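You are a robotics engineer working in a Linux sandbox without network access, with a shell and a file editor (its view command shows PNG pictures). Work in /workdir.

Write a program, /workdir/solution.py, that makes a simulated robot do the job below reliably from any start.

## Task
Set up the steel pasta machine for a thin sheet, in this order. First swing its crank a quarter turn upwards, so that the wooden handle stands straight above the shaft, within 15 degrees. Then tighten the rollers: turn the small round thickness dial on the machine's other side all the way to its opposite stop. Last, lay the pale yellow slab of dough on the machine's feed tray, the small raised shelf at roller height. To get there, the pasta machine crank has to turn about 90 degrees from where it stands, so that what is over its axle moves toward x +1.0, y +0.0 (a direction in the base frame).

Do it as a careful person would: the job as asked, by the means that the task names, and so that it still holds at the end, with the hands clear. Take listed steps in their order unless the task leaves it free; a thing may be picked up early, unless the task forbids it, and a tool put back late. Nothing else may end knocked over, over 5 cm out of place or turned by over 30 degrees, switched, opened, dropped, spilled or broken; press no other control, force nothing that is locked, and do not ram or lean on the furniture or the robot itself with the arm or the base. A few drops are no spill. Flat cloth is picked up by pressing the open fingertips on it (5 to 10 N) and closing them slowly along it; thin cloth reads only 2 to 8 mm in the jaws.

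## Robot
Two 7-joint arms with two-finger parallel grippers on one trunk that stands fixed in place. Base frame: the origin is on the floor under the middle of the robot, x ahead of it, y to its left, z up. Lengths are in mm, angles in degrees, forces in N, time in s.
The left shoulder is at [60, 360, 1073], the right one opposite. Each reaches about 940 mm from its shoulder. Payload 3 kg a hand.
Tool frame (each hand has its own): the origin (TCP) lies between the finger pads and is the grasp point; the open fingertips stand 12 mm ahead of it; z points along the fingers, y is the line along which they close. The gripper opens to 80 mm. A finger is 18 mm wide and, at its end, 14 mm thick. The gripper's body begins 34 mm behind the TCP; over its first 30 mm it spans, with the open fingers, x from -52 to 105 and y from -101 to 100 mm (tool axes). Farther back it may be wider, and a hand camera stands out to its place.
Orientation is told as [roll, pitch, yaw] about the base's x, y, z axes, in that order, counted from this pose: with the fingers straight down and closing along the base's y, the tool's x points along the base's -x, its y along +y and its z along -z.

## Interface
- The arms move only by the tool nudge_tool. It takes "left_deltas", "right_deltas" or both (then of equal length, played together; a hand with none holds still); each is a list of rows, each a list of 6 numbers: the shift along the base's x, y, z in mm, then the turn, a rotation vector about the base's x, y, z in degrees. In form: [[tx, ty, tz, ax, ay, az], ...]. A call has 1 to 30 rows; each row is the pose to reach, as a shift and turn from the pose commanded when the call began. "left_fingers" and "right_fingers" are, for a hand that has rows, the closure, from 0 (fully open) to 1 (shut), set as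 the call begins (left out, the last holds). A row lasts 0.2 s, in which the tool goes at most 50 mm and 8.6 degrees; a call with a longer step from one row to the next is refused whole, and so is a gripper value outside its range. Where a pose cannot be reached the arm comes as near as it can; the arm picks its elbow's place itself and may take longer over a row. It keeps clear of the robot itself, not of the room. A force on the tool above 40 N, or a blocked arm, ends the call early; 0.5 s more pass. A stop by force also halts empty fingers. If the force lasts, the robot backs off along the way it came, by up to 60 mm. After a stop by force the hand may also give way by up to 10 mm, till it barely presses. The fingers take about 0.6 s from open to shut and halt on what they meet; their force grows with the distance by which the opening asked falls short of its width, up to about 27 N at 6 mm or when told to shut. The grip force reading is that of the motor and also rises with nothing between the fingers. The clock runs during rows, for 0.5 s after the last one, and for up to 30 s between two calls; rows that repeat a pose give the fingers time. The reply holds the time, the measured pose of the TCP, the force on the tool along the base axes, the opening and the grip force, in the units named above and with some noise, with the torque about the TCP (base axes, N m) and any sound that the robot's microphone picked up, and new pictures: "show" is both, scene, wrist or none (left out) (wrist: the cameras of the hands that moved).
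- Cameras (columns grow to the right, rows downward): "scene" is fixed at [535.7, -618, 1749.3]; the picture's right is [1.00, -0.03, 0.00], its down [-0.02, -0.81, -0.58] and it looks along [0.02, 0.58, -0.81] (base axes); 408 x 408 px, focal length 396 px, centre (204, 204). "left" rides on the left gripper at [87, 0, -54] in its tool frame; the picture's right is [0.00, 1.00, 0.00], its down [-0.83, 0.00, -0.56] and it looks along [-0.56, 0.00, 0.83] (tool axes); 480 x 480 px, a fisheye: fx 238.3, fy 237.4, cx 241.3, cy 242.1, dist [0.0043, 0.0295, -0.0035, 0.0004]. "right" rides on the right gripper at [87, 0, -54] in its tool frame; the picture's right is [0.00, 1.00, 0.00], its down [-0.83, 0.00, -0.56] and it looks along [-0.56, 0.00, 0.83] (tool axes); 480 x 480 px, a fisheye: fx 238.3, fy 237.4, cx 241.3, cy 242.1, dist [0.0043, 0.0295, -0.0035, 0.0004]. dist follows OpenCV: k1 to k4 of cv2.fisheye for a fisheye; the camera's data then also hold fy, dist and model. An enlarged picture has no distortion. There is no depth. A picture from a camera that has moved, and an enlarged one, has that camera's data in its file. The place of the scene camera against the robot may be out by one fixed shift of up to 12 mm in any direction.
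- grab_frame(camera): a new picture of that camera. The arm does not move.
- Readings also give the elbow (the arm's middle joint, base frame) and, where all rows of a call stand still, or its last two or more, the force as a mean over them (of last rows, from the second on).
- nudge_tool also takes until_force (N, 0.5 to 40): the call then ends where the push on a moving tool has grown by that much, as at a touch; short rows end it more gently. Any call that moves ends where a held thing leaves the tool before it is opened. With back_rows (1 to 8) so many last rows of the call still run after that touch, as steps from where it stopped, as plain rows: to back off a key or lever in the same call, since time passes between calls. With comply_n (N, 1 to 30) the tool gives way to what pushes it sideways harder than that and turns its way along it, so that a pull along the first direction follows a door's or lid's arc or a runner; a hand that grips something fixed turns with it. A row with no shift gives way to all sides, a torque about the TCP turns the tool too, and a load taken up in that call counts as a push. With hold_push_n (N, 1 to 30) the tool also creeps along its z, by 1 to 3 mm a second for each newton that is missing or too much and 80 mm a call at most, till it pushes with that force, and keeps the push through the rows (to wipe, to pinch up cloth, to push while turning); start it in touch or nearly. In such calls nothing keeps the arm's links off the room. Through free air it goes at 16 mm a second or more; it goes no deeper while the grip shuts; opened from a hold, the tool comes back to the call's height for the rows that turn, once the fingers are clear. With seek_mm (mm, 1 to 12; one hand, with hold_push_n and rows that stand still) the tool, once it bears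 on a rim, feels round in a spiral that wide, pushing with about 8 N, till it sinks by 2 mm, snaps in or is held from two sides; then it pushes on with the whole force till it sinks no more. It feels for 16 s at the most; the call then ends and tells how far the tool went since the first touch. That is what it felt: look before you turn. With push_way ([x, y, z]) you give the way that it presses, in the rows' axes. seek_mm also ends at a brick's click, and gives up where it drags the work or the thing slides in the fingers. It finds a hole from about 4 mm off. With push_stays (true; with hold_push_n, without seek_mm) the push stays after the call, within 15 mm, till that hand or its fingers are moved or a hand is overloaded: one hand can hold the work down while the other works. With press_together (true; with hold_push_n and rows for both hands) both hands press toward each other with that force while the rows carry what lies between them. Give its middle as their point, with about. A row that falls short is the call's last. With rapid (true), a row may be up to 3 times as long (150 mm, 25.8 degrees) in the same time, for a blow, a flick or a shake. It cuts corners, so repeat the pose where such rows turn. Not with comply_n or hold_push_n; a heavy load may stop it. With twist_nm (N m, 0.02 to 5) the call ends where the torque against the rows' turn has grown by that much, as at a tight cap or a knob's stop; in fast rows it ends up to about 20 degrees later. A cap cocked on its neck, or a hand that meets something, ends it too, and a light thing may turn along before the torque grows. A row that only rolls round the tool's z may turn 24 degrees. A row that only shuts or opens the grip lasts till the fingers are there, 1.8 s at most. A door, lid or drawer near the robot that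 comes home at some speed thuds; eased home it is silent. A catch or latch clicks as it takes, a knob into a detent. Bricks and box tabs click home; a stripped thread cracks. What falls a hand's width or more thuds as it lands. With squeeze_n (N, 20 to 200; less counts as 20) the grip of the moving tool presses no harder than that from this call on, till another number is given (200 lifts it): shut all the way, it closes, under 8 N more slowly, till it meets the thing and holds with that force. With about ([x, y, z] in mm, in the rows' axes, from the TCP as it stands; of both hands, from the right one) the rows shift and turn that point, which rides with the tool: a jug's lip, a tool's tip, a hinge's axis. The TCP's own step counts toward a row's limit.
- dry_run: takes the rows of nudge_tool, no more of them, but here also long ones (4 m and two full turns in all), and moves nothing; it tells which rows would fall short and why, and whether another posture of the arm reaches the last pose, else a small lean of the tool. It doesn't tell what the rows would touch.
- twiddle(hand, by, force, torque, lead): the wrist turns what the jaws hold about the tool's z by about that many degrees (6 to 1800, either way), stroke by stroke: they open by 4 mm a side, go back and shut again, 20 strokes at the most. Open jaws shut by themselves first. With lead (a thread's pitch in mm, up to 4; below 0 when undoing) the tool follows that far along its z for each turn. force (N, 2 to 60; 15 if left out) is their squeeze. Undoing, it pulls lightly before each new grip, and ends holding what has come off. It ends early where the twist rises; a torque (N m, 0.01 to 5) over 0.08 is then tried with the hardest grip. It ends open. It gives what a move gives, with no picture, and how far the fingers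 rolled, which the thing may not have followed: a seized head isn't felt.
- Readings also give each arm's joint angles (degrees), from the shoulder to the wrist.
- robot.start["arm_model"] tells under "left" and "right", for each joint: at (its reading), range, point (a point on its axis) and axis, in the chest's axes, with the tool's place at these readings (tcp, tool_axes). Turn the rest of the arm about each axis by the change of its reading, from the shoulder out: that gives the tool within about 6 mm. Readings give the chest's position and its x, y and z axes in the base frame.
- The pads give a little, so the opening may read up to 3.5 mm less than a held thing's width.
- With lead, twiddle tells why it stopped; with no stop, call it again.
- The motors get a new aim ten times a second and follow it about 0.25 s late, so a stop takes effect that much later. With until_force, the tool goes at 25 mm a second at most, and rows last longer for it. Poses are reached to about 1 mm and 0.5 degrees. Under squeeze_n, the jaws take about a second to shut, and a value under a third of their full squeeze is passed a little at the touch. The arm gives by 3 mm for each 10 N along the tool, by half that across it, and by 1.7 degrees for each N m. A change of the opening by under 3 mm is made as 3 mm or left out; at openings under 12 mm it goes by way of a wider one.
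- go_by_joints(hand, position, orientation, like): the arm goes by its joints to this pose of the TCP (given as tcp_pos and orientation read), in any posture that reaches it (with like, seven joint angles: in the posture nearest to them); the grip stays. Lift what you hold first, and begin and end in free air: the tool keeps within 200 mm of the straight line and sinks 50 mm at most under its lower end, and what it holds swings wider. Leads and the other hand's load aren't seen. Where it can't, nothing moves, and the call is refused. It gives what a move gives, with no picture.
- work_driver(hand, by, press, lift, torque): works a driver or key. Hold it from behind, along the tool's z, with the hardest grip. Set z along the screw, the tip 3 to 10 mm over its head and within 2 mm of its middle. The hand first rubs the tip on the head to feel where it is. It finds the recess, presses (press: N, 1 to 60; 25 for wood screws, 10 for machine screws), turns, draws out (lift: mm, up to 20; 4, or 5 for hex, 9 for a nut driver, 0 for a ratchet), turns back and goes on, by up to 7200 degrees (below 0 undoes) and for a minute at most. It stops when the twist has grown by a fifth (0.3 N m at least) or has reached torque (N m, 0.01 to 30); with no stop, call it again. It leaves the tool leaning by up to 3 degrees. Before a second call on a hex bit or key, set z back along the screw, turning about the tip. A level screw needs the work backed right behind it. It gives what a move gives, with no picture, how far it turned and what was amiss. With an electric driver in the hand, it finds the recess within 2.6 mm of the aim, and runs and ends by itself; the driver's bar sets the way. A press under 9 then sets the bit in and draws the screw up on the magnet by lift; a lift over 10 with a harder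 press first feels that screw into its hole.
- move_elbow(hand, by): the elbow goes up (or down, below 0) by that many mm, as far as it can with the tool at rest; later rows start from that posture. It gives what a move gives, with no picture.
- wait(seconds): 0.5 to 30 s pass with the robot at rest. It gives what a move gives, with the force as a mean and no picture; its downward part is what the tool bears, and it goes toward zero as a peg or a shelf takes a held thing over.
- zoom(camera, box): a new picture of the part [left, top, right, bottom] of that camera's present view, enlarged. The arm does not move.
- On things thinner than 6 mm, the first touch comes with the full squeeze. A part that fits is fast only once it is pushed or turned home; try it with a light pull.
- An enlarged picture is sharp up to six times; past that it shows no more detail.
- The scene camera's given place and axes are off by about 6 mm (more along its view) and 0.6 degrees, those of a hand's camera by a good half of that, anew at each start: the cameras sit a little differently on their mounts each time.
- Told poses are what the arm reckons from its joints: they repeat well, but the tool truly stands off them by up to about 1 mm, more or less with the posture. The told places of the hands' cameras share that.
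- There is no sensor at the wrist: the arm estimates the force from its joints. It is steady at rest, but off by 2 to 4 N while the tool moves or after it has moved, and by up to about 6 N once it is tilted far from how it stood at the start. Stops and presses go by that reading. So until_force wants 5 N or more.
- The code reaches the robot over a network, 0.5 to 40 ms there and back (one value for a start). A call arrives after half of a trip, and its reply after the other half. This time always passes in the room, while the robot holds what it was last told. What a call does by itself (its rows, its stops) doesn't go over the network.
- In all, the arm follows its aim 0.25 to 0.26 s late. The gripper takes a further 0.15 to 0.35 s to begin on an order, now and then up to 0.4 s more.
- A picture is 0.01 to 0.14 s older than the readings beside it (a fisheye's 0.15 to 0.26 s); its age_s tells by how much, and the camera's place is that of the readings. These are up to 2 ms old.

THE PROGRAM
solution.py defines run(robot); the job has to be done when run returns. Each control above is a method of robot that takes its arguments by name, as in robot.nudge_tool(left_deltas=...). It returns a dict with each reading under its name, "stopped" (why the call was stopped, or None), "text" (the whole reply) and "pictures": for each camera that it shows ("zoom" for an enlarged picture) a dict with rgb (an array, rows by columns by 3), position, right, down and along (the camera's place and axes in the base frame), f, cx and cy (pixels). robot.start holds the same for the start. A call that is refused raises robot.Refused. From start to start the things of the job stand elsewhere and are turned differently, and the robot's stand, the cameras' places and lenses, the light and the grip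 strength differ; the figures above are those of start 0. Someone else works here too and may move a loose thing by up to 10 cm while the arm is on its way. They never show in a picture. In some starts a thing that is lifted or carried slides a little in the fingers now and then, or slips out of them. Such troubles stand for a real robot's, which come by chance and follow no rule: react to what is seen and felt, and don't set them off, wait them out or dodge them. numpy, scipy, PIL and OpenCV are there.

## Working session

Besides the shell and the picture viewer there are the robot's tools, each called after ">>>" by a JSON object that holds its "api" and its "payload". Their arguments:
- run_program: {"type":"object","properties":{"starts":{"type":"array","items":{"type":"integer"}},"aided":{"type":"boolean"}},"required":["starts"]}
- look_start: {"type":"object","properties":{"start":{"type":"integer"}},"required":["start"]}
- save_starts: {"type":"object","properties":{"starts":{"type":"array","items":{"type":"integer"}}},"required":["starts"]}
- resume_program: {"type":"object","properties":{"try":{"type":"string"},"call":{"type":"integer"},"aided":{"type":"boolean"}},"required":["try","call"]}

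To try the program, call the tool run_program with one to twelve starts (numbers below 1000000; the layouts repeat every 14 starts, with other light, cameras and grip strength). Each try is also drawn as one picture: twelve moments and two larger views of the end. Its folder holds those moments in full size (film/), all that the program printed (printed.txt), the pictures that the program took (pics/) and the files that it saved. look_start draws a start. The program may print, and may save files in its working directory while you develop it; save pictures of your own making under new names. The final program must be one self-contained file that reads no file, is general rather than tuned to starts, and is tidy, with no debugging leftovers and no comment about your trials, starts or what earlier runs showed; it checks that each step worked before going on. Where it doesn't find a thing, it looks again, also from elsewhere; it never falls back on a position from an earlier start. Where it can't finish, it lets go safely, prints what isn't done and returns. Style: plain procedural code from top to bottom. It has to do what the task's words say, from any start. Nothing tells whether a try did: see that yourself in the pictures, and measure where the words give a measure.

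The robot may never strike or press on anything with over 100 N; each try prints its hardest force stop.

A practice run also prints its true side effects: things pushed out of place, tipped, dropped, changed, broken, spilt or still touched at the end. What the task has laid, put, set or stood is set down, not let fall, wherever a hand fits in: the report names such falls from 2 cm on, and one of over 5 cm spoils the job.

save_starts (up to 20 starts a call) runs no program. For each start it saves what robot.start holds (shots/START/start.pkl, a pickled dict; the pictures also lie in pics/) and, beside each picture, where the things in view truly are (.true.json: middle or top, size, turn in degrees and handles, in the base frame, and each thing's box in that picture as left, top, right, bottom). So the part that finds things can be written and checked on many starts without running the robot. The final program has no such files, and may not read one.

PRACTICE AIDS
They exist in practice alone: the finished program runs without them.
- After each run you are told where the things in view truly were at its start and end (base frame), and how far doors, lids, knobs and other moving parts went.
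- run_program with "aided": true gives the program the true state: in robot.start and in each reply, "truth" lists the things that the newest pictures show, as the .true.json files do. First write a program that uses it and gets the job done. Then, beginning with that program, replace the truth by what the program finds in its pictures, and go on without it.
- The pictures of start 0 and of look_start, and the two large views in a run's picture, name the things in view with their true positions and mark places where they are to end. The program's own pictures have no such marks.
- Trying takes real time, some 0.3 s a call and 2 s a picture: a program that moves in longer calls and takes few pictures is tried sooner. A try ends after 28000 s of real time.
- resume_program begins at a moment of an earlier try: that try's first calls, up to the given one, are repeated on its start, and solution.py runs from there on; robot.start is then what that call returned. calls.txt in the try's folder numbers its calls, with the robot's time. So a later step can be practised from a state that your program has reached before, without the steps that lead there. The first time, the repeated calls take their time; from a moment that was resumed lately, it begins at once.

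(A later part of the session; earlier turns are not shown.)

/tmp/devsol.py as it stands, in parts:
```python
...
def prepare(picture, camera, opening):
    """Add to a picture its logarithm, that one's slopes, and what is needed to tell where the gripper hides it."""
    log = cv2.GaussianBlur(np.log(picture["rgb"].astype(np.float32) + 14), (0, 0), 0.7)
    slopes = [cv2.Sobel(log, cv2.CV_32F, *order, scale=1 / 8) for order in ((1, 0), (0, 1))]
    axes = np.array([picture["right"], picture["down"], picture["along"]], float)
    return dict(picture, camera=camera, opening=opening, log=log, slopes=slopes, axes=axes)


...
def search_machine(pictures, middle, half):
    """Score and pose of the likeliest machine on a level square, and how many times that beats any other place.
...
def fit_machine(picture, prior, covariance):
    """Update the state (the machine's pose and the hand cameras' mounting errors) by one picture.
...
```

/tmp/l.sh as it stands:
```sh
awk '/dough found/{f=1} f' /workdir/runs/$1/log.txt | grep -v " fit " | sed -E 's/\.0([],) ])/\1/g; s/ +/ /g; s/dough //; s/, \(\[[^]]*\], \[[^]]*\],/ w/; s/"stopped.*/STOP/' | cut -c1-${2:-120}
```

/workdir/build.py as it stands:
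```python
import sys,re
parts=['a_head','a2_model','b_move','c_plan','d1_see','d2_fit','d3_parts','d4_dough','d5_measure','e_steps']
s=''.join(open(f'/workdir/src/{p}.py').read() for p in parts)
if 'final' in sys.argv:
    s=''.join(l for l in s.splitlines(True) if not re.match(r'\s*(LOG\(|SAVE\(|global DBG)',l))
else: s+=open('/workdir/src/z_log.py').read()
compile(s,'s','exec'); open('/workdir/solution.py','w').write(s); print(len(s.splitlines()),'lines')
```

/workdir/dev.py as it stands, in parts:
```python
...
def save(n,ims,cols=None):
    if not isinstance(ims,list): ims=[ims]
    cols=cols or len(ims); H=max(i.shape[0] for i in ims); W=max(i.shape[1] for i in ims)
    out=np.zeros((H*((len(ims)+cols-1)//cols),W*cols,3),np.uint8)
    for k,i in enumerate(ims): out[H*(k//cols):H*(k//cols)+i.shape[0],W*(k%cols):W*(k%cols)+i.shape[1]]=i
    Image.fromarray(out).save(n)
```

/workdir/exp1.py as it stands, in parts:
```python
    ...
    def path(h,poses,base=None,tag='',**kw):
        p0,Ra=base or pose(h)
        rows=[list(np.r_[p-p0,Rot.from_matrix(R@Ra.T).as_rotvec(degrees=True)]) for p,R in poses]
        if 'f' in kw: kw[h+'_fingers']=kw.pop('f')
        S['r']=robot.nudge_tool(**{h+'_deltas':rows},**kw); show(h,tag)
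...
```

>>> {"api": "run_program", "payload": {"starts": [56,46,109,70,74,65], "aided": true}}

```text
start 56: the program ran to its end; ended at 254 s after 141 calls; force stops 0; side effects: none; picture: runs/034_start56/film.png
truly, at the start (base frame, mm): pasta machine crank middle [717.0, -64.0, 980.0], turned to 90.0 degrees (shut 0.0, open 360.0); pasta machine thickness dial middle [762.0, -5.0, 980.0], turned to 180.0 degrees (shut 0.0, open 180.0); slab of pasta dough middle [685.0, -400.0, 899.0], turned 180.0 degrees; pasta machine feed tray top [797.0, -20.0, 1012.0], turned -90.0 degrees; radicchio leaf middle [705.0, 327.0, 892.0], turned 30.0 degrees; radicchio leaf middle [630.0, 370.0, 892.0], turned -90.0 degrees; pasta machine middle [693.0, -20.0, 952.0], turned -90.0 degrees; salad plate middle [680.0, 370.0, 889.0], turned 180.0 degrees; radicchio leaf middle [705.0, 413.0, 892.0], turned 150.0 degrees; plastic board middle [685.0, -400.0, 885.0], turned -180.0 degrees; salad spinner crank middle [1040.0, 291.0, 1065.0], turned to 0.0 degrees (shut 0.0, open 360.0)
truly, at the end (base frame, mm): pasta machine crank middle [740.0, -62.0, 1000.0], turned to 177.5 degrees (shut 0.0, open 360.0); pasta machine thickness dial middle [770.0, -4.0, 980.0], turned to -0.0 degrees (shut 0.0, open 180.0); slab of pasta dough middle [803.0, -23.0, 1020.0], turned -136.0 degrees; pasta machine feed tray top [802.0, -20.0, 1012.0], turned -92.0 degrees; radicchio leaf middle [630.0, 370.0, 892.0], turned -90.0 degrees; balcony door middle [91.0, 627.0, 1107.0], slid to 0.0 (shut 0.0, open 425.0)
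truly, parts that move: pasta machine crank turns from 0 (shut) to 360 (open) degrees: 90 at the start, 90 to 177.5 on the way, 177.5 at the end; pasta machine thickness dial turns from 0 (shut) to 180 (open) degrees: 180 at the start, -0 to 180 on the way, -0 at the end; salad spinner crank turns from 0 (shut) to 360 (open) degrees: 0 at the start, 0 to 0 on the way, 0 at the end; bench tool unit top drawer slides from 0 (shut) to 560 (open) mm: 0 at the start, 0 to 0 on the way, 0 at the end; baking chest crown caps drawer slides from 0 (shut) to 115 (open) mm: 0 at the start, 0 to 0 on the way, 0 at the end; salad spinner lid turns from 0 (shut) to 100 (open) degrees: -0 at the start, -0 to -0 on the way, -0 at the end; salad spinner basket turns from 0 (shut) to 360 (open) degrees: 0 at the start, 0 to 0 on the way, 0 at the end; balcony door slides from 0 (shut) to 425 (open) mm: 0 at the start, 0 to 0 on the way, 0 at the end

start 46: the program ran to its end; ended at 136 s after 76 calls; force stops 0; side effects: none; picture: runs/034_start46/film.png
truly, at the start (base frame, mm): pasta machine crank middle [662.0, 14.0, 980.0], turned to 90.0 degrees (shut 0.0, open 360.0); pasta machine thickness dial middle [707.0, 73.0, 980.0], turned to 180.0 degrees (shut 0.0, open 180.0); slab of pasta dough middle [630.0, -322.0, 899.0], turned 180.0 degrees; pasta machine feed tray top [742.0, 58.0, 1012.0], turned -90.0 degrees; pasta machine middle [638.0, 58.0, 952.0], turned -90.0 degrees; plastic board middle [630.0, -322.0, 885.0], turned -180.0 degrees; radicchio leaf middle [630.0, 370.0, 892.0], turned -90.0 degrees; radicchio leaf middle [705.0, 327.0, 892.0], turned 30.0 degrees; salad plate middle [680.0, 370.0, 889.0], turned 180.0 degrees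; jug of rice middle [862.0, -139.0, 930.0], turned 90.0 degrees; radicchio leaf middle [705.0, 413.0, 892.0], turned 150.0 degrees; weighing bowl middle [862.0, -332.0, 911.0], turned 180.0 degrees
truly, at the end (base frame, mm): pasta machine crank middle [662.0, 14.0, 980.0], turned to 90.0 degrees (shut 0.0, open 360.0); pasta machine thickness dial middle [707.0, 73.0, 980.0], turned to 180.0 degrees (shut 0.0, open 180.0); slab of pasta dough middle [630.0, -322.0, 899.0], turned 180.0 degrees; pasta machine feed tray top [742.0, 58.0, 1012.0], turned -90.0 degrees; plastic board middle [630.0, -322.0, 885.0], turned -180.0 degrees; radicchio leaf middle [630.0, 370.0, 892.0], turned -90.0 degrees
truly, parts that move: pasta machine crank turns from 0 (shut) to 360 (open) degrees: 90 at the start, 90 to 90 on the way, 90 at the end; pasta machine thickness dial turns from 0 (shut) to 180 (open) degrees: 180 at the start, 180 to 180 on the way, 180 at the end; baking chest crown caps drawer slides from 0 (shut) to 115 (open) mm: -0 at the start, -0 to -0 on the way, -0 at the end
Could not swing the crank upright this time: the machine is not where it was seen
Could not swing the crank upright this time: the machine is not where it was seen
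Could not swing the crank upright this time: the machine is not where it was seen
Could not swing the crank upright this time: the machine is not where it was seen
Not done: swing the crank upright; turn the dial to its stop; lay the dough on the tray; see that the crank still stands

start 109: the program ran to its end; ended at 246 s after 131 calls; force stops 0; side effects: none; picture: runs/034_start109/film.png
truly, at the start (base frame, mm): pasta machine crank middle [662.0, 27.0, 980.0], turned to 90.0 degrees (shut 0.0, open 360.0); pasta machine thickness dial middle [707.0, 86.0, 980.0], turned to 180.0 degrees (shut 0.0, open 180.0); slab of pasta dough middle [630.0, -309.0, 899.0], turned 180.0 degrees; pasta machine feed tray top [742.0, 71.0, 1012.0], turned -90.0 degrees; pasta machine middle [638.0, 71.0, 952.0], turned -90.0 degrees; plastic board middle [630.0, -309.0, 885.0], turned -180.0 degrees; jug of rice middle [862.0, -126.0, 930.0], turned 90.0 degrees; weighing bowl middle [862.0, -319.0, 911.0], turned 180.0 degrees; radicchio leaf middle [630.0, 520.0, 892.0], turned -90.0 degrees; radicchio leaf middle [705.0, 477.0, 892.0], turned 30.0 degrees
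truly, at the end (base frame, mm): pasta machine crank middle [683.0, 29.0, 1000.0], turned to 177.3 degrees (shut 0.0, open 360.0); pasta machine thickness dial middle [713.0, 86.0, 980.0], turned to -0.0 degrees (shut 0.0, open 180.0); slab of pasta dough middle [750.0, 69.0, 1020.0], turned -138.0 degrees; pasta machine feed tray top [746.0, 71.0, 1012.0], turned -92.0 degrees; plastic board middle [630.0, -309.0, 885.0], turned -180.0 degrees
truly, parts that move: pasta machine crank turns from 0 (shut) to 360 (open) degrees: 90 at the start, 89.9 to 177.3 on the way, 177.3 at the end; pasta machine thickness dial turns from 0 (shut) to 180 (open) degrees: 180 at the start, -0 to 180 on the way, -0 at the end; bench tool unit top drawer slides from 0 (shut) to 560 (open) mm: 0 at the start, 0 to 0 on the way, 0 at the end; salad spinner crank turns from 0 (shut) to 360 (open) degrees: 0 at the start, 0 to 0 on the way, 0 at the end; salad spinner lid turns from 0 (shut) to 100 (open) degrees: -0 at the start, -0 to -0 on the way, -0 at the end; bench tool unit middle drawer slides from 0 (shut) to 560 (open) mm: 0 at the start, 0 to 0 on the way, 0 at the end

start 70: the program ran to its end; ended at 244 s after 134 calls; force stops 0; side effects: none; picture: runs/034_start70/film.png
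truly, at the start (base frame, mm): pasta machine crank middle [717.0, -64.0, 980.0], turned to 90.0 degrees (shut 0.0, open 360.0); pasta machine thickness dial middle [762.0, -5.0, 980.0], turned to 180.0 degrees (shut 0.0, open 180.0); slab of pasta dough middle [685.0, -400.0, 899.0], turned 180.0 degrees; pasta machine feed tray top [797.0, -20.0, 1012.0], turned -90.0 degrees; baking chest corks drawer middle [617.0, 498.0, 1318.0], slid to 0.0 (shut 0.0, open 115.0); baking chest crown caps drawer middle [739.0, 498.0, 1318.0], slid to 0.0 (shut 0.0, open 115.0); pasta machine middle [693.0, -20.0, 952.0], turned -90.0 degrees; baking chest sweets drawer middle [861.0, 498.0, 1318.0], slid to 0.0 (shut 0.0, open 115.0)
truly, at the end (base frame, mm): pasta machine crank middle [738.0, -62.0, 1000.0], turned to 176.8 degrees (shut 0.0, open 360.0); pasta machine thickness dial middle [767.0, -5.0, 980.0], turned to -0.0 degrees (shut 0.0, open 180.0); slab of pasta dough middle [802.0, -19.0, 1020.0], turned -139.0 degrees; pasta machine feed tray top [800.0, -20.0, 1012.0], turned -91.0 degrees; radicchio leaf middle [630.0, 370.0, 892.0], turned -90.0 degrees
truly, parts that move: pasta machine crank turns from 0 (shut) to 360 (open) degrees: 90 at the start, 89.7 to 176.8 on the way, 176.8 at the end; pasta machine thickness dial turns from 0 (shut) to 180 (open) degrees: 180 at the start, -0 to 180 on the way, -0 at the end; baking chest corks drawer slides from 0 (shut) to 115 (open) mm: 0 at the start, 0 to 0 on the way, 0 at the end; baking chest crown caps drawer slides from 0 (shut) to 115 (open) mm: 0 at the start, 0 to 0 on the way, 0 at the end; baking chest sweets drawer slides from 0 (shut) to 115 (open) mm: 0 at the start, 0 to 0 on the way,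 0 at the end; bench tool unit top drawer slides from 0 (shut) to 560 (open) mm: 0 at the start, 0 to 0 on the way, 0 at the end; salad spinner crank turns from 0 (shut) to 360 (open) degrees: 0 at the start, 0 to 0 on the way, 0 at the end; salad spinner lid turns from 0 (shut) to 100 (open) degrees: -0 at the start, -0 to -0 on the way, -0 at the end

start 74: the program ran to its end; ended at 244 s after 134 calls; force stops 0; side effects: none; picture: runs/034_start74/film.png
truly, at the start (base frame, mm): pasta machine crank middle [662.0, 14.0, 980.0], turned to 90.0 degrees (shut 0.0, open 360.0); pasta machine thickness dial middle [707.0, 73.0, 980.0], turned to 180.0 degrees (shut 0.0, open 180.0); slab of pasta dough middle [630.0, -322.0, 899.0], turned 180.0 degrees; pasta machine feed tray top [742.0, 58.0, 1012.0], turned -90.0 degrees; baking chest corks drawer middle [617.0, 498.0, 1318.0], slid to 0.0 (shut 0.0, open 115.0); radicchio leaf middle [630.0, 370.0, 892.0], turned -90.0 degrees; radicchio leaf middle [705.0, 327.0, 892.0], turned 30.0 degrees; salad plate middle [680.0, 370.0, 889.0], turned 180.0 degrees; pasta machine middle [638.0, 58.0, 952.0], turned -90.0 degrees; plastic board middle [630.0, -322.0, 885.0], turned -180.0 degrees; radicchio leaf middle [705.0, 413.0, 892.0], turned 150.0 degrees
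truly, at the end (base frame, mm): pasta machine crank middle [683.0, 15.0, 1000.0], turned to 176.6 degrees (shut 0.0, open 360.0); pasta machine thickness dial middle [713.0, 73.0, 980.0], turned to -0.0 degrees (shut 0.0, open 180.0); slab of pasta dough middle [749.0, 65.0, 1020.0], turned -124.0 degrees; pasta machine feed tray top [745.0, 58.0, 1012.0], turned -91.0 degrees; radicchio leaf middle [630.0, 370.0, 892.0], turned -90.0 degrees; plastic board middle [630.0, -322.0, 885.0], turned -180.0 degrees
truly, parts that move: pasta machine crank turns from 0 (shut) to 360 (open) degrees: 90 at the start, 89.7 to 176.6 on the way, 176.6 at the end; pasta machine thickness dial turns from 0 (shut) to 180 (open) degrees: 180 at the start, -0 to 180 on the way, -0 at the end; baking chest corks drawer slides from 0 (shut) to 115 (open) mm: 0 at the start, 0 to 0 on the way, 0 at the end; baking chest crown caps drawer slides from 0 (shut) to 115 (open) mm: -0 at the start, -0 to -0 on the way, -0 at the end; salad spinner crank turns from 0 (shut) to 360 (open) degrees: 0 at the start, 0 to 0 on the way, 0 at the end; salad spinner lid turns from 0 (shut) to 100 (open) degrees: -0 at the start, -0 to -0 on the way, -0 at the end; salad spinner basket turns from 0 (shut) to 360 (open) degrees: 0 at the start, 0 to 0 on the way, 0 at the end; baking chest sweets drawer slides from 0 (shut) to 115 (open) mm: 0 at the start, 0 to 0 on the way, 0 at the end

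start 65: the program ran to its end; ended at 265 s after 139 calls; force stops 0; side effects: none; picture: runs/034_start65/film.png
truly, at the start (base frame, mm): pasta machine crank middle [759.0, 186.0, 980.0], turned to 90.0 degrees (shut 0.0, open 360.0); pasta machine thickness dial middle [804.0, 245.0, 980.0], turned to 180.0 degrees (shut 0.0, open 180.0); slab of pasta dough middle [727.0, -150.0, 899.0], turned 180.0 degrees; pasta machine feed tray top [839.0, 230.0, 1012.0], turned -90.0 degrees; radicchio leaf middle [630.0, 620.0, 892.0], turned -90.0 degrees; radicchio leaf middle [705.0, 577.0, 892.0], turned 30.0 degrees; salad plate middle [680.0, 620.0, 889.0], turned 180.0 degrees; plastic board middle [727.0, -150.0, 885.0], turned -180.0 degrees; radicchio leaf middle [705.0, 663.0, 892.0], turned 150.0 degrees; pasta machine middle [735.0, 230.0, 952.0], turned -90.0 degrees
truly, at the end (base frame, mm): pasta machine crank middle [782.0, 188.0, 1000.0], turned to 178.1 degrees (shut 0.0, open 360.0); pasta machine thickness dial middle [811.0, 246.0, 980.0], turned to -0.0 degrees (shut 0.0, open 180.0); slab of pasta dough middle [849.0, 227.0, 1020.0], turned -121.0 degrees; pasta machine feed tray top [843.0, 231.0, 1012.0], turned -91.0 degrees
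truly, parts that move: pasta machine crank turns from 0 (shut) to 360 (open) degrees: 90 at the start, 90 to 178.1 on the way, 178.1 at the end; pasta machine thickness dial turns from 0 (shut) to 180 (open) degrees: 180 at the start, -0 to 180 on the way, -0 at the end; bench tool unit top drawer slides from 0 (shut) to 560 (open) mm: 0 at the start, 0 to 0 on the way, 0 at the end; salad spinner crank turns from 0 (shut) to 360 (open) degrees: 0 at the start, 0 to 0 on the way, 0 at the end; salad spinner lid turns from 0 (shut) to 100 (open) degrees: -0 at the start, -0 to -0 on the way, -0 at the end; salad spinner basket turns from 0 (shut) to 360 (open) degrees: 0 at the start, 0 to 0 on the way, 0 at the end; kitchen scale tare button slides from 0 (shut) to 2 (open) mm: -0 at the start, -0 to -0 on the way, -0 at the end
```

```bash
cd /workdir && for d in runs/034_*; do echo == $d; bash /tmp/l.sh $(basename $d) 130 | awk '/plan/{print} /touch/{f=1} f' | sed -E 's/\[[0-9.]+ [0-9. ]+\] #/#/'; done
```

```text
== runs/034_start109
181.8 plan right -18 2 0 44 -112 20 # 
197.9 touch -0.1 # ('' w 80, 0.1, STOP
197.9 at fingers [ 7.3 -0.1 -1.7 5.5] # ([630, -309, 899], -180, 0)
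204.1 gripped [53.4, 53.4, 53.4, 53.4] # (([630, -309, 899], -180, 0) w 53.4, 2.2, None))
205.3 at fingers [ 15.5 -2.8 -7. -17.2] # ([630, -309, 934], 180, 0)
208 LEFT 10 [] # 
209 at fingers [ 7.5 -0. -5.5 179. ] # ([587, -119, 933], 180, 0)
211.9 at fingers [ 17. -2. -10.9 -9.3] # ([590, 72, 932], 180, 0)
214 at fingers [ 14.9 -1.6 -10.4 -16.3] # ([590, 71, 1051], 180, 0)
216.9 at fingers [15.5 0. -7.1 9. ] # ([750, 69, 1050], 180, 0)
219.2 at fingers [ 5.8 7.2 -5.3 230.2] # ([752, 69, 1051], -138, 0)
222.7 gripped laid # (([752, 69, 1051], -138, 0) w 52.8, 2.5, None))
226.4 [ 750.4 68.5 1013.5 221.1] # ([750, 69, 1020], -138, 0)
239 crank 89 0.83 # 87.30000000000001
== runs/034_start46
== runs/034_start56
193 plan right -18 0 0 44 -112 20 # 
209.6 touch 2.8 # ('' w 79.9, 0.1, STOP
209.6 at fingers [ 7.4 -1.2 -4.2 363.6] # ([686, -400, 899], -180, 0)
211.5 LEFT 5 ['right_fingers', 'squeeze_n'] # 
215.3 gripped [47.5, 52.9, 52.9, 52.9] # (([686, -400, 899], -180, 0) w 52.9, 1.7, None))
216.4 at fingers [ 6.4 0.5 -4.3 185.4] # ([685, -400, 934], 180, 0)
219.3 at fingers [ 8.6 1.1 -6.1 187.1] # ([638, -208, 934], 180, 0)
222.1 at fingers [13.3 -0.2 -5.8 2.1] # ([641, -17, 934], 180, 0)
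224.2 at fingers [ 8.1 0.5 -5.8 184.7] # ([642, -17, 1048], 180, 0)
226.8 at fingers [13.1 0. -5.9 2. ] # ([802, -20, 1048], 180, 0)
229.3 at fingers [11.1 4.7 -8.4 19.8] # ([804, -23, 1048], -137, 0)
232.5 gripped laid # (([804, -23, 1048], -137, 0) w 52.9, 2.4, None))
236.2 [ 806.3 -23.3 1009.3 229.7] # ([803, -23, 1020], -136, 0)
247.7 crank 88 0.7 # 87.5
== runs/034_start65
195.4 plan left 35 -179 0 -120 -112 21 # 
217 touch 1.5 # ('' w 79.9, 0, STOP
217 at fingers [ -0.1 0.7 -0.6 187.8] # ([727, -150, 899], 180, 0)
219.3 LEFT 5 ['left_fingers', 'squeeze_n'] # 
222.7 gripped [52.6, 52.6, 52.6, 52.6] # (([727, -150, 899], 180, 0) w 52.6, 2.7, None))
223.8 at fingers [ -2.1 -1.8 -7.8 184.6] # ([727, -151, 934], 180, 0)
226.6 at fingers [ -2.4 -1.8 -7.5 185.7] # ([688, 37, 934], 180, 0)
229.5 at fingers [ -2.4 -0.8 -8. 183.6] # ([687, 227, 934], 180, 0)
231.6 at fingers [ -2.2 -1.8 -5.7 183.3] # ([688, 226, 1051], 180, 0)
234.2 at fingers [ -0.4 -1.4 -5.8 182.3] # ([848, 228, 1050], 180, 0)
237.1 at fingers [ 1.1 -2.3 -3.9 240.3] # ([849, 228, 1051], -121, 0)
240.6 gripped laid # (([849, 228, 1051], -121, 0) w 52.6, 2.9, None))
244.2 [ 850.6 227.4 1011.6 241. ] # ([849, 227, 1020], -121, 0)
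257.9 crank 88 0.77 # 88.1
== runs/034_start70
178.9 plan right -18 2 0 44 -112 20 # 
197.5 touch 1.5 # ('' w 80, 0, STOP
197.5 at fingers [ 7.7 -0.3 -4.9 365.2] # ([735, -383, 899], 180, 0)
200 LEFT 5 ['right_fingers', 'squeeze_n'] # 
203.3 gripped [52.6, 52.8, 52.8, 52.8] # (([735, -383, 899], 180, 0) w 52.8, 3, None))
204.5 at fingers [14.9 -1.5 -7.4 2.8] # ([735, -383, 934], 179, 0)
207.6 at fingers [ 8.8 0.2 -6.6 187.3] # ([637, -199, 934], 179, 0)
210.5 at fingers [ 8.7 0.3 -6.3 187.7] # ([640, -14, 935], 179, 0)
212.6 at fingers [ 9.9 -1.6 -6.8 181.9] # ([640, -16, 1048], 179, 0)
215.3 at fingers [11.6 -2.4 -6.7 4.7] # ([801, -19, 1047], 179, 0)
217.8 at fingers [ 13.2 7.5 -11.1 207.9] # ([801, -20, 1049], -139, 0)
221.3 gripped laid # (([801, -20, 1049], -139, 0) w 52.8, 2.4, None))
224.9 [ 803. -18.9 1009.1 222. ] # ([802, -19, 1020], -139, 0)
237.3 crank 88 0.77 # 86.80000000000001
== runs/034_start74
178.4 plan right -18 3 0 59 -112 13 # 
196 touch 0.1 # ('' w 79.9, 0.6, STOP
196 at fingers [ 6.8 2. -2.4 12.4] # ([579, -338, 899], -180, 0)
202.4 gripped [53.5, 53.5, 53.5, 53.5] # (([579, -338, 899], -180, 0) w 53.5, 2.5, None))
203.5 at fingers [12.3 0. -3.4 4.7] # ([579, -338, 934], -180, 0)
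206.6 at fingers [16.5 4.5 -4.9 23.5] # ([587, -135, 935], -180, 0)
209.7 at fingers [13.1 0.5 -3.5 5.3] # ([589, 67, 935], -180, 0)
211.7 at fingers [11.9 3.3 -4.8 26.3] # ([589, 67, 1051], -180, 0)
214.4 at fingers [11.9 0.3 -3. 4. ] # ([750, 65, 1051], -180, 0)
217.3 at fingers [ 7.9 18.5 -11.1 87.2] # ([750, 65, 1052], -124, 0)
220.9 gripped laid # (([750, 65, 1052], -124, 0) w 53.5, 2.4, None))
224.7 [ 749.3 64.8 1013.3 236.1] # ([749, 65, 1020], -124, 0)
237.3 crank 88 0.73 # 86.6
```

```bash
cd /workdir && cut -c1-170 runs/034_start46/log.txt; echo; head -8 runs/029_start46/log.txt | cut -c1-170; ls runs/034_start46/pics | grep png; cat src/d2_fit.py; cat /tmp/s.py
```

```text
9.8 found [696.  52. 920.   0.] 1.52 [582, 613, 479, 699, 722, 502, 320] # [695.  58. 880.   0.]
9.8 plan right 25 90 -25 46 0 # 
17.4 fit [699.2  44.2 917.8  -1.2] 0.14 0.12 # [695.  58. 880.   0.]
19.9 fit [706.8  40.7 914.6  -0.9] 0.08 0.08 # [695.  58. 880.   0.]
42.6 found [696.  56. 920.   0.] 1.24 [560, 635, 556, 683, 790, 427, 400] # [695.  58. 880.   0.]
42.6 plan right 25 90 -25 46 0 # 
50.4 fit [696.7  64.8 913.4  -0.2] 0.17 0.15 # [695.  58. 880.   0.]
52.9 fit [702.1  62.9 910.5  -0.1] 0.11 0.12 # [695.  58. 880.   0.]
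74.5 found [696.  56. 920.   0.] 1.33 [546, 630, 566, 716, 777, 425, 402] # [695.  58. 880.   0.]
74.5 plan right 25 90 -25 46 0 # 
83.2 fit [697.9  51.2 924.5   2.3] 0.13 0.15 # [695.  58. 880.   0.]
85.7 fit [698.5  53.6 923.9   2. ] 0.08 0.1 # [695.  58. 880.   0.]
109.7 found [696.  56. 920.   0.] 1.27 [552, 638, 572, 693, 785, 424, 403] # [695.  58. 880.   0.]
109.7 plan right 25 90 -25 46 0 # 
118.6 fit [696.2  65.1 912.9  -0.2] 0.15 0.14 # [695.  58. 880.   0.]
121.1 fit [701.9  63.6 909.8  -0.2] 0.13 0.13 # [695.  58. 880.   0.]
124.2 fit [699.4  64.3 915.2  -0.2] 0.08 0.06 # [695.  58. 880.   0.]

10.0 found [700.  64. 880.   0.] 1.59 [567, 615, 477, 732, 713, 498, 317] # [695.  58. 880.   0.]
10.0 plan right 25 90 -25 46 0 # 
18.4 fit [699.8  63.  878.9  -0.1] 0.41 0.41 # [695.  58. 880.   0.]
20.9 fit [695.6  56.9 879.7  -0.1] 0.42 0.42 # [695.  58. 880.   0.]
23.9 fit [695.7  56.7 878.5  -0.1] 0.35 0.35 # [695.  58. 880.   0.]
27.6 fit [695.6  56.8 878.6  -0.2] 0.27 0.28 # [695.  58. 880.   0.]
27.6 crank 0.0 0.75 # 0.0
35.5 gripped # ('', ([4.0, 3.6, 3.3], [-0.31, 0.09, -0.19], 21.8, 18.2, None))
000_left.png
000_right.png
000_scene.png
003_scene.png
004_left.png
005_right.png
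010_right.png
012_right.png
020_scene.png
021_left.png
022_right.png
026_scene.png
027_left.png
028_right.png
034_right.png
036_right.png
042_scene.png
043_left.png
044_right.png
048_scene.png
049_left.png
050_right.png
057_right.png
060_right.png
068_scene.png
069_left.png
070_right.png
074_scene.png
075_left.png
076_right.png
083_right.png
085_right.png
088_right.png


def hidden(eye, points):
    """Which points of the machine's frame the machine itself hides from an eye."""
    rays = (points - eye)[..., None, :] + 1e-9
    ends = np.sort([(SOLIDS[:, 0] - eye) / rays, (SOLIDS[:, 1] - eye) / rays], axis=0)
    return (ends[0].max(-1) < np.minimum(ends[1].min(-1), 1)).any(-1)


def edge_points(picture, machine, edges):
    """Points along the outlines of edges (rows of start, end and rounding), and which of them are not hidden."""
    eye = to_machine(machine, picture["position"])
    points = np.linspace(edges[:, :3], edges[:, 3:6], 8, axis=1)
    sideways = np.cross(edges[:, None, 3:6] - edges[:, None, :3], points - eye)
    points += edges[:, None, 6:] * sideways / np.linalg.norm(sideways, axis=2, keepdims=True)
    return points, ~hidden(eye, points)


def edge_strengths(picture, machine, points, shown, offsets):
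    """How clear an edge (0 to 1) runs at these offsets beside each row of points; with their pixels and normals."""
    pixels, seen = project(picture, to_base(machine, points))
    normals = np.gradient(pixels, axis=1)[..., ::-1] * [1, -1]
    spacing = np.linalg.norm(normals, axis=2, keepdims=True) + 1e-9
    normals /= spacing
    beside = pixels[:, :, None] + offsets[:, None] * normals[:, :, None]
    slope = sum(sample(picture["slopes"][k], beside) * normals[:, :, None, k:k + 1] for k in (0, 1))
    strength = np.abs(slope.mean(1)).mean(2)
    usable = ((seen & shown).mean(1) > 0.7) & (spacing.mean((1, 2)) > 0.6)
    return usable[:, None] * strength / (strength + 0.04), pixels, normals, usable


def edge_evidence(picture, state, offsets):
    """Edge strengths beside the machine's edges in view, and how each edge shifts with the state."""
    view = remounted(picture, state)
    points, shown = edge_points(view, state[:4], EDGES)
    strength, pixels, normals, usable = edge_strengths(view, state[:4], points, shown, offsets)
    shifts = [project(remounted(picture, other), to_base(other[:4], points))[0] - pixels
              for other in state + 0.1 * np.eye(16)]
    return strength[usable], np.einsum("kspi,spi->sk", shifts, normals)[usable] / (0.1 * points.shape[1])


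def fit_machine(picture, prior, covariance):
    """Update the state (the machine's pose and the hand cameras' mounting errors) by one picture.

    Returns the state, its covariance, and how much clearer the edges are on the fitted outline than beside it.
    """
    offsets = np.arange(-40, 40.1, 0.5)
    stiffness = np.linalg.inv(covariance)
    strength, jacobian = edge_evidence(picture, prior, offsets)
    if len(strength) < 8:
        return prior, covariance, 0.0
    random = np.random.default_rng(0)
    guesses = random.multivariate_normal(np.zeros(16), covariance, 20000)
    for blur in (4, 2.5):
        table = ndimage.gaussian_filter1d(strength, blur) - ndimage.gaussian_filter1d(strength, 16)
        columns = np.clip(np.rint(2 * guesses @ jacobian.T).astype(int) + 80, 0, 160)
        scores = table[np.arange(len(table)), columns].sum(1) - 0.05 * ((guesses @ stiffness) * guesses).sum(1)
        best = guesses[np.argsort(-scores)[:40]]
        guesses = np.repeat(best, 400, 0) + random.multivariate_normal(np.zeros(16), covariance / 25, 16000)
    state = prior + best[0]
    for width in (2.5, 2.0, 1.5, 1.5):
        strength, jacobian = edge_evidence(picture, state, offsets)
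        peaks = strength * (strength >= ndimage.maximum_filter1d(strength, 3)) * np.exp(-0.5 * (offsets / width) ** 2)
        weighted = jacobian.T * peaks.max(1) / 1.5 ** 2
        information = stiffness + weighted @ jacobian
        pull = weighted @ offsets[peaks.argmax(1)] + stiffness @ (prior - state)
        state = state + np.linalg.solve(information, pull)
    near = ndimage.maximum_filter1d(strength, 5).mean(0)
    return state, np.linalg.inv(information), near[80] - np.median(near)
import sys; sys.path.insert(0,'/workdir')
from data import *
R=run(sys.argv[1]); k=[i for i,p in enumerate(R) if p['camera']=='scene'][1]
sel=[p for p in R[k:] if p['camera']!='scene' and p['position'][2]<1280][:int(sys.argv[2])]
save('v/t.png',[cv2.putText(cv2.resize(p['rgb'],(300,300),interpolation=cv2.INTER_AREA),str(p['reading']['t']),(2,14),0,.5,(0,255,255),1) for p in sel],5)
```

```bash
cd /workdir && python3 -c "
from PIL import Image
d='runs/034_start46/pics/'
ims=[Image.open(d+f+'.png').convert('RGB').resize((480,480)) for f in ['000_scene','000_left','000_right','003_scene','004_left','005_right']]
m=Image.new('RGB',(1440,960))
for i,im in enumerate(ims): m.paste(im,(480*(i%3),480*(i//3)))
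m.save('v/t.png')"; for d in runs/*; do [ -f $d/log.txt ] && grep -m1 -E "^[0-9.]+ found" $d/log.txt | sed -E "s/^[0-9.]+ found \[[^]]*\]/${d#runs/}/; s/#.*//"; done | awk '{print}' | sort -t t -k3 -u | cut -c1-70
```

```text
015_start10 1.65 [497, 500, 592, 772, 423, 289, 233] 
028_start109 2.58 [504, 515, 362, 1087, 352, 247, 280] 
034_start109 2.58 [510, 522, 367, 1106, 358, 245, 280] 
015_start11 2.28 [602, 473, 551, 1126, 678, 375, 306] 
028_start11 2.33 [590, 477, 550, 1127, 680, 371, 307] 
015_start12 2.43 [419, 475, 664, 1094, 335, 371, 312] 
015_start13 2.33 [485, 465, 665, 823, 423, 318, 246] 
019_start14 2.72 [326, 274, 396, 979, 379, 262, 334] 
019_start15 2.06 [632, 580, 474, 855, 458, 308, 221] 
019_start16 1.93 [342, 395, 393, 1017, 465, 272, 200] 
019_start17 2.38 [474, 500, 579, 1208, 488, 346, 327] 
019_start18 1.66 [400, 359, 395, 803, 390, 296, 249] 
019_start19 2.09 [438, 443, 603, 1255, 534, 345, 295] 
028_start20 2.01 [390, 373, 458, 891, 374, 305, 170] 
019_start21 1.65 [397, 318, 385, 878, 278, 215, 193] 
019_start23 1.8 [472, 437, 601, 723, 410, 368, 257] 
028_start28 2.22 [520, 453, 497, 1136, 480, 361, 368] 
028_start29 2.48 [670, 640, 501, 1182, 357, 274, 294] 
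028_start3 2.16 [634, 613, 740, 1331, 575, 532, 360] 
013_start3 2.16 [638, 617, 744, 1331, 573, 528, 361] 
029_start42 2.42 [456, 458, 471, 967, 392, 346, 233] 
029_start43 2.27 [434, 400, 547, 819, 556, 344, 352] 
029_start44 2.52 [519, 441, 591, 1026, 489, 411, 272] 
034_start46 1.52 [582, 613, 479, 699, 722, 502, 320] 
029_start46 1.59 [567, 615, 477, 732, 713, 498, 317] 
029_start47 1.74 [477, 422, 561, 824, 514, 420, 312] 
029_start49 1.9 [507, 435, 508, 943, 578, 354, 341] 
031_start56 2.09 [327, 306, 316, 808, 391, 317, 249] 
034_start56 2.09 [327, 307, 317, 807, 390, 316, 249] 
030_start56 2.09 [328, 304, 315, 807, 384, 318, 250] 
030_start57 2.24 [523, 495, 408, 938, 377, 256, 263] 
030_start58 2.46 [447, 437, 451, 1106, 374, 257, 265] 
013_start6 2.46 [588, 438, 467, 1046, 446, 363, 406] 
015_start6 2.47 [594, 435, 485, 1061, 445, 357, 408] 
030_start60 1.69 [456, 451, 447, 684, 371, 245, 233] 
030_start61 1.9 [364, 359, 514, 927, 325, 287, 264] 
030_start63 1.32 [409, 439, 385, 788, 375, 248, 225] 
034_start65 2.4 [384, 321, 609, 841, 325, 284, 194] 
034_start70 2.41 [435, 480, 526, 930, 432, 307, 333] 
034_start74 2.14 [526, 441, 616, 1163, 466, 298, 221] 
015_start8 2.84 [500, 464, 654, 1198, 524, 376, 342] 
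```

View /workdir/v/t.png

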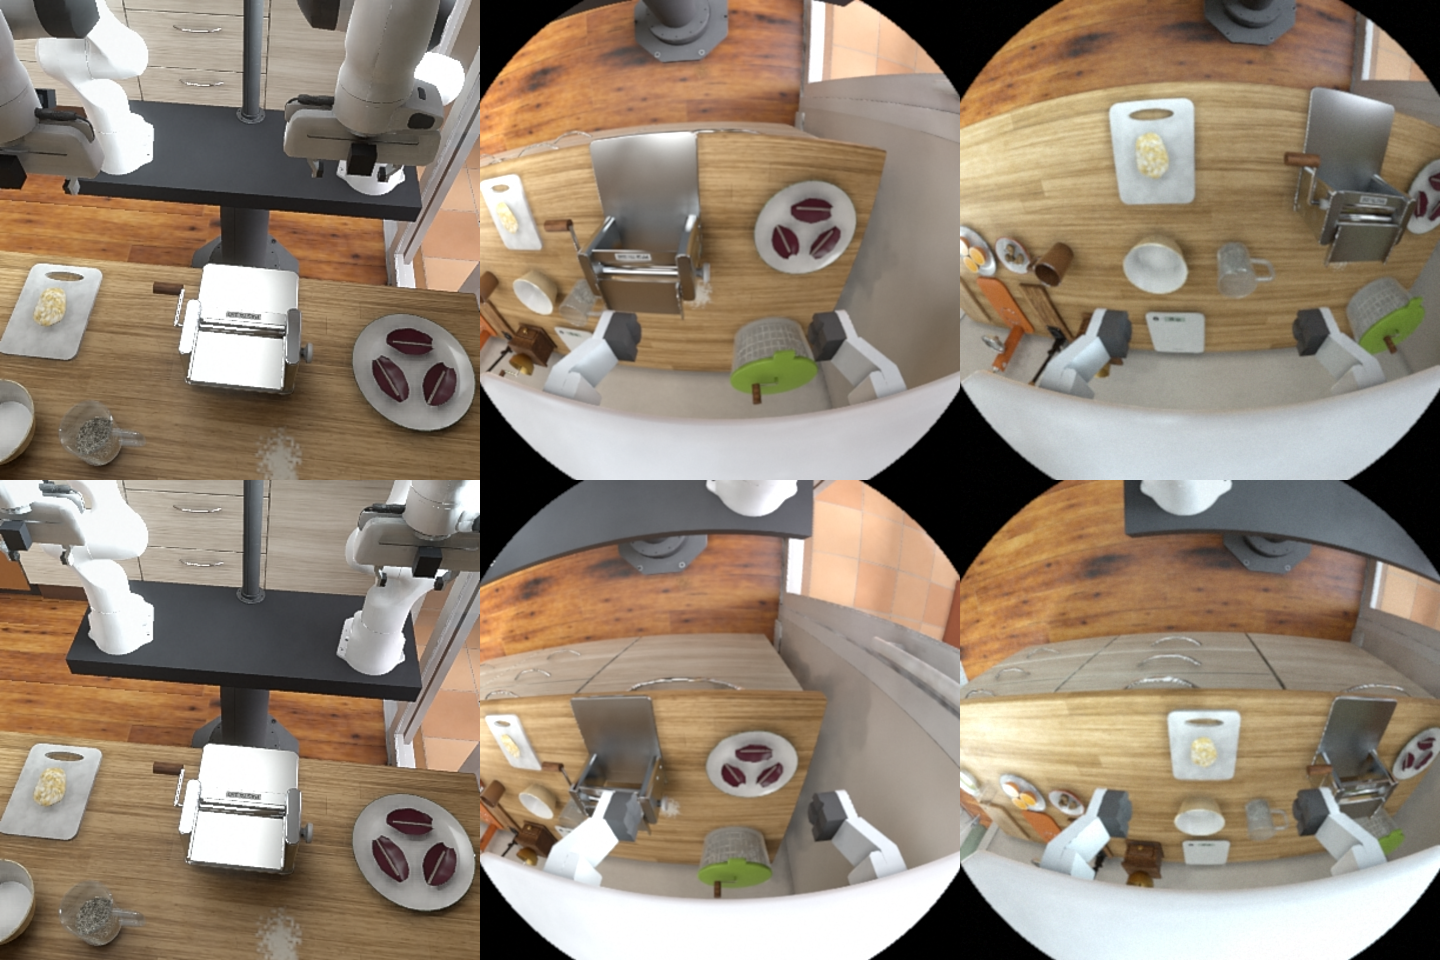

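```bash
cd /workdir && python3 build.py && cp solution.py /tmp/devsol.py && cat > /tmp/h.py <<'E'
import sys,os,glob,json,pickle,re; sys.path.insert(0,'/tmp')
os.environ['OMP_NUM_THREADS']='1'
import numpy as np, devsol as S, multiprocessing as mp, cv2
cv2.setNumThreads(1)
from PIL import Image
def load(f):
    p=json.load(open(f)); p['rgb']=np.array(Image.open(f[:-4]+'png').convert('RGB')); c=f[:-5].split('_')[-1]
    return S.prepare(p,c,80)
COV=np.diag(np.r_[9, 9, 5, 1.5, [2, 2, 4, 0.3, 0.3, 0.3] * 2] ** 2)
def job(d):
    F=[f for f in sorted(glob.glob(d+'/pics/*.json')) if 'true' not in f]
    P=[load(f) for f in F[:7]]
    if P[6]['camera']=='scene': return None
    _,m,lead=S.search_machine(P[:6],[600,0,880],900)
    res=[S.search_machine(P[:6],[*m[:2],z],340) for z in S.COUNTER_HEIGHTS]
    Q=np.array([[S.fit_machine(p,np.r_[r[1],np.zeros(12)],COV)[2] for r in res] for p in P])
    return d,res,Q
D={}
for d in sorted(glob.glob('runs/*')):
    if len(glob.glob(d+'/pics/*.png'))>14 and d>='runs/015': D[d.split('start')[1]]=d
with mp.Pool(2) as Pl: R=[r for r in Pl.map(job,list(D.values())) if r]
pickle.dump(R,open('/tmp/H.pkl','wb'))
for d,res,Q in R:
    far=Q[[i for i in range(6)]].mean(0); o=[0,1,2,4,5,6]
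    print(d[5:],'far %.2f/%.2f'%(far[3],far[o].max()),'close %.2f/%.2f'%(Q[6,3],Q[6,o].max()),np.round(Q[:6,3],2))
E
time timeout 570 python3 /tmp/h.py
```

```text
1035 lines
015_start10 far 0.37/0.28 close 0.38/0.18 [0.37 0.38 0.34 0.37 0.39 0.39]
028_start11 far 0.46/0.26 close 0.38/0.15 [0.38 0.37 0.54 0.54 0.44 0.51]
015_start12 far 0.41/0.39 close 0.42/0.21 [0.39 0.4  0.43 0.45 0.41 0.4 ]
015_start13 far 0.39/0.26 close 0.37/0.17 [0.37 0.38 0.41 0.4  0.37 0.4 ]
015_start6 far 0.45/0.35 close 0.43/0.20 [0.39 0.42 0.46 0.47 0.45 0.48]
015_start8 far 0.38/0.33 close 0.32/0.14 [0.32 0.33 0.45 0.44 0.36 0.38]
019_start14 far 0.39/0.36 close 0.33/0.18 [0.3  0.37 0.41 0.41 0.45 0.4 ]
019_start15 far 0.40/0.28 close 0.41/0.18 [0.34 0.39 0.44 0.47 0.39 0.38]
019_start16 far 0.41/0.28 close 0.37/0.22 [0.4  0.38 0.44 0.44 0.35 0.42]
019_start17 far 0.44/0.42 close 0.38/0.19 [0.36 0.38 0.5  0.51 0.42 0.45]
019_start18 far 0.39/0.30 close 0.39/0.18 [0.39 0.39 0.34 0.32 0.48 0.43]
019_start19 far 0.40/0.34 close 0.43/0.22 [0.42 0.38 0.35 0.35 0.53 0.4 ]
019_start21 far 0.34/0.22 close 0.39/0.15 [0.4  0.49 0.36 0.36 0.43 0.  ]
019_start23 far 0.35/0.32 close 0.31/0.11 [0.29 0.42 0.31 0.36 0.29 0.43]
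020_start100 far 0.37/0.34 close 0.38/0.11 [0.36 0.4  0.31 0.36 0.36 0.43]
020_start101 far 0.41/0.32 close 0.39/0.23 [0.33 0.39 0.36 0.43 0.41 0.52]
020_start102 far 0.44/0.30 close 0.41/0.31 [0.34 0.39 0.52 0.53 0.43 0.44]
020_start103 far 0.37/0.32 close 0.35/0.19 [0.38 0.28 0.37 0.37 0.53 0.32]
020_start104 far 0.40/0.27 close 0.38/0.18 [0.38 0.34 0.42 0.3  0.45 0.51]
020_start105 far 0.34/0.29 close 0.40/0.20 [0.39 0.47 0.38 0.37 0.42 0.  ]
020_start106 far 0.41/0.33 close 0.39/0.19 [0.37 0.38 0.49 0.48 0.38 0.36]
020_start107 far 0.39/0.32 close 0.40/0.16 [0.37 0.44 0.35 0.36 0.39 0.42]
020_start108 far 0.36/0.28 close 0.41/0.18 [0.35 0.38 0.27 0.35 0.4  0.4 ]
034_start109 far 0.44/0.29 close 0.38/0.17 [0.4  0.37 0.47 0.49 0.44 0.48]
020_start110 far 0.37/0.31 close 0.33/0.18 [0.28 0.35 0.39 0.39 0.36 0.41]
020_start111 far 0.41/0.36 close 0.40/0.18 [0.35 0.39 0.45 0.45 0.37 0.43]
028_start20 far 0.40/0.29 close 0.38/0.13 [0.4  0.45 0.3  0.33 0.44 0.49]
028_start28 far 0.43/0.38 close 0.40/0.21 [0.36 0.38 0.42 0.42 0.57 0.42]
028_start29 far 0.41/0.32 close 0.42/0.21 [0.4  0.4  0.44 0.43 0.38 0.41]
028_start3 far 0.45/0.39 close 0.41/0.20 [0.39 0.38 0.5  0.53 0.43 0.49]
029_start42 far 0.41/0.36 close 0.37/0.19 [0.28 0.34 0.48 0.49 0.4  0.46]
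029_start43 far 0.40/0.28 close 0.38/0.21 [0.39 0.34 0.48 0.44 0.37 0.35]
029_start44 far 0.43/0.28 close 0.40/0.32 [0.4  0.34 0.52 0.51 0.39 0.39]
034_start46 far 0.44/0.37 close 0.40/0.17 [0.35 0.35 0.54 0.54 0.42 0.43]
029_start47 far 0.40/0.29 close 0.37/0.16 [0.45 0.34 0.38 0.4  0.51 0.35]
029_start49 far 0.33/0.19 close 0.35/0.21 [0.41 0.41 0.36 0.35 0.43 0.  ]
034_start56 far 0.40/0.27 close 0.34/0.22 [0.33 0.29 0.43 0.44 0.49 0.4 ]
030_start57 far 0.37/0.29 close 0.38/0.19 [0.36 0.37 0.38 0.38 0.36 0.39]
030_start58 far 0.42/0.26 close 0.42/0.19 [0.4  0.41 0.42 0.42 0.42 0.43]
030_start60 far 0.37/0.25 close 0.36/0.19 [0.38 0.38 0.39 0.16 0.45 0.43]
030_start61 far 0.38/0.29 close 0.37/0.18 [0.42 0.35 0.36 0.36 0.46 0.36]
030_start63 far 0.36/0.19 close 0.41/0.18 [0.41 0.47 0.44 0.44 0.42 0.  ]
034_start65 far 0.39/0.31 close 0.37/0.17 [0.44 0.45 0.35 0.35 0.33 0.45]
034_start70 far 0.37/0.36 close 0.38/0.17 [0.35 0.38 0.39 0.26 0.43 0.41]
034_start74 far 0.39/0.30 close 0.38/0.15 [0.35 0.34 0.43 0.42 0.38 0.4 ]
real	3m49.497s
user	6m56.249s
sys	0m13.469s
```

```bash
cd /workdir && cat runs/019_*/log.txt runs/028_*/log.txt runs/029_*/log.txt runs/03[01]_*/log.txt runs/034_start{56,109,70,74,65}/log.txt | grep " fit " | sed -E 's/.*\] ([0-9.]+) ([0-9.]+) #.*/\1/' | sort -n | uniq -c | head -14 | tr '\n' ';'; python3 - <<'E'
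import pickle,numpy as np
R=pickle.load(open('/tmp/H.pkl','rb')); o=[0,1,2,4,5,6]
m=[]
for d,res,Q in R:
    s=np.array([r[0] for r in res]); a=s*Q[:6].mean(0); b=s*Q[6]
    m.append((round(s[3]/s[o].max(),2),round(a[3]/a[o].max(),2),round(Q[6,3]/Q[6,o].max(),2),round(b[3]/b[o].max(),2)))
print(); print(np.sort(m,0)[:5])
E
```

```text
      2 0.17;      1 0.18;      1 0.19;      1 0.21;      1 0.22;      1 0.24;      3 0.25;      3 0.26;      5 0.27;     11 0.28;      8 0.29;      9 0.3;     18 0.31;     17 0.32;
[[0.97000003 1.16       1.23       2.63      ]
 [1.20000005 1.3        1.29       2.69      ]
 [1.24000001 1.54       1.52       3.1       ]
 [1.30999994 1.72       1.69       3.22      ]
 [1.30999994 1.75       1.7        3.25      ]]
```

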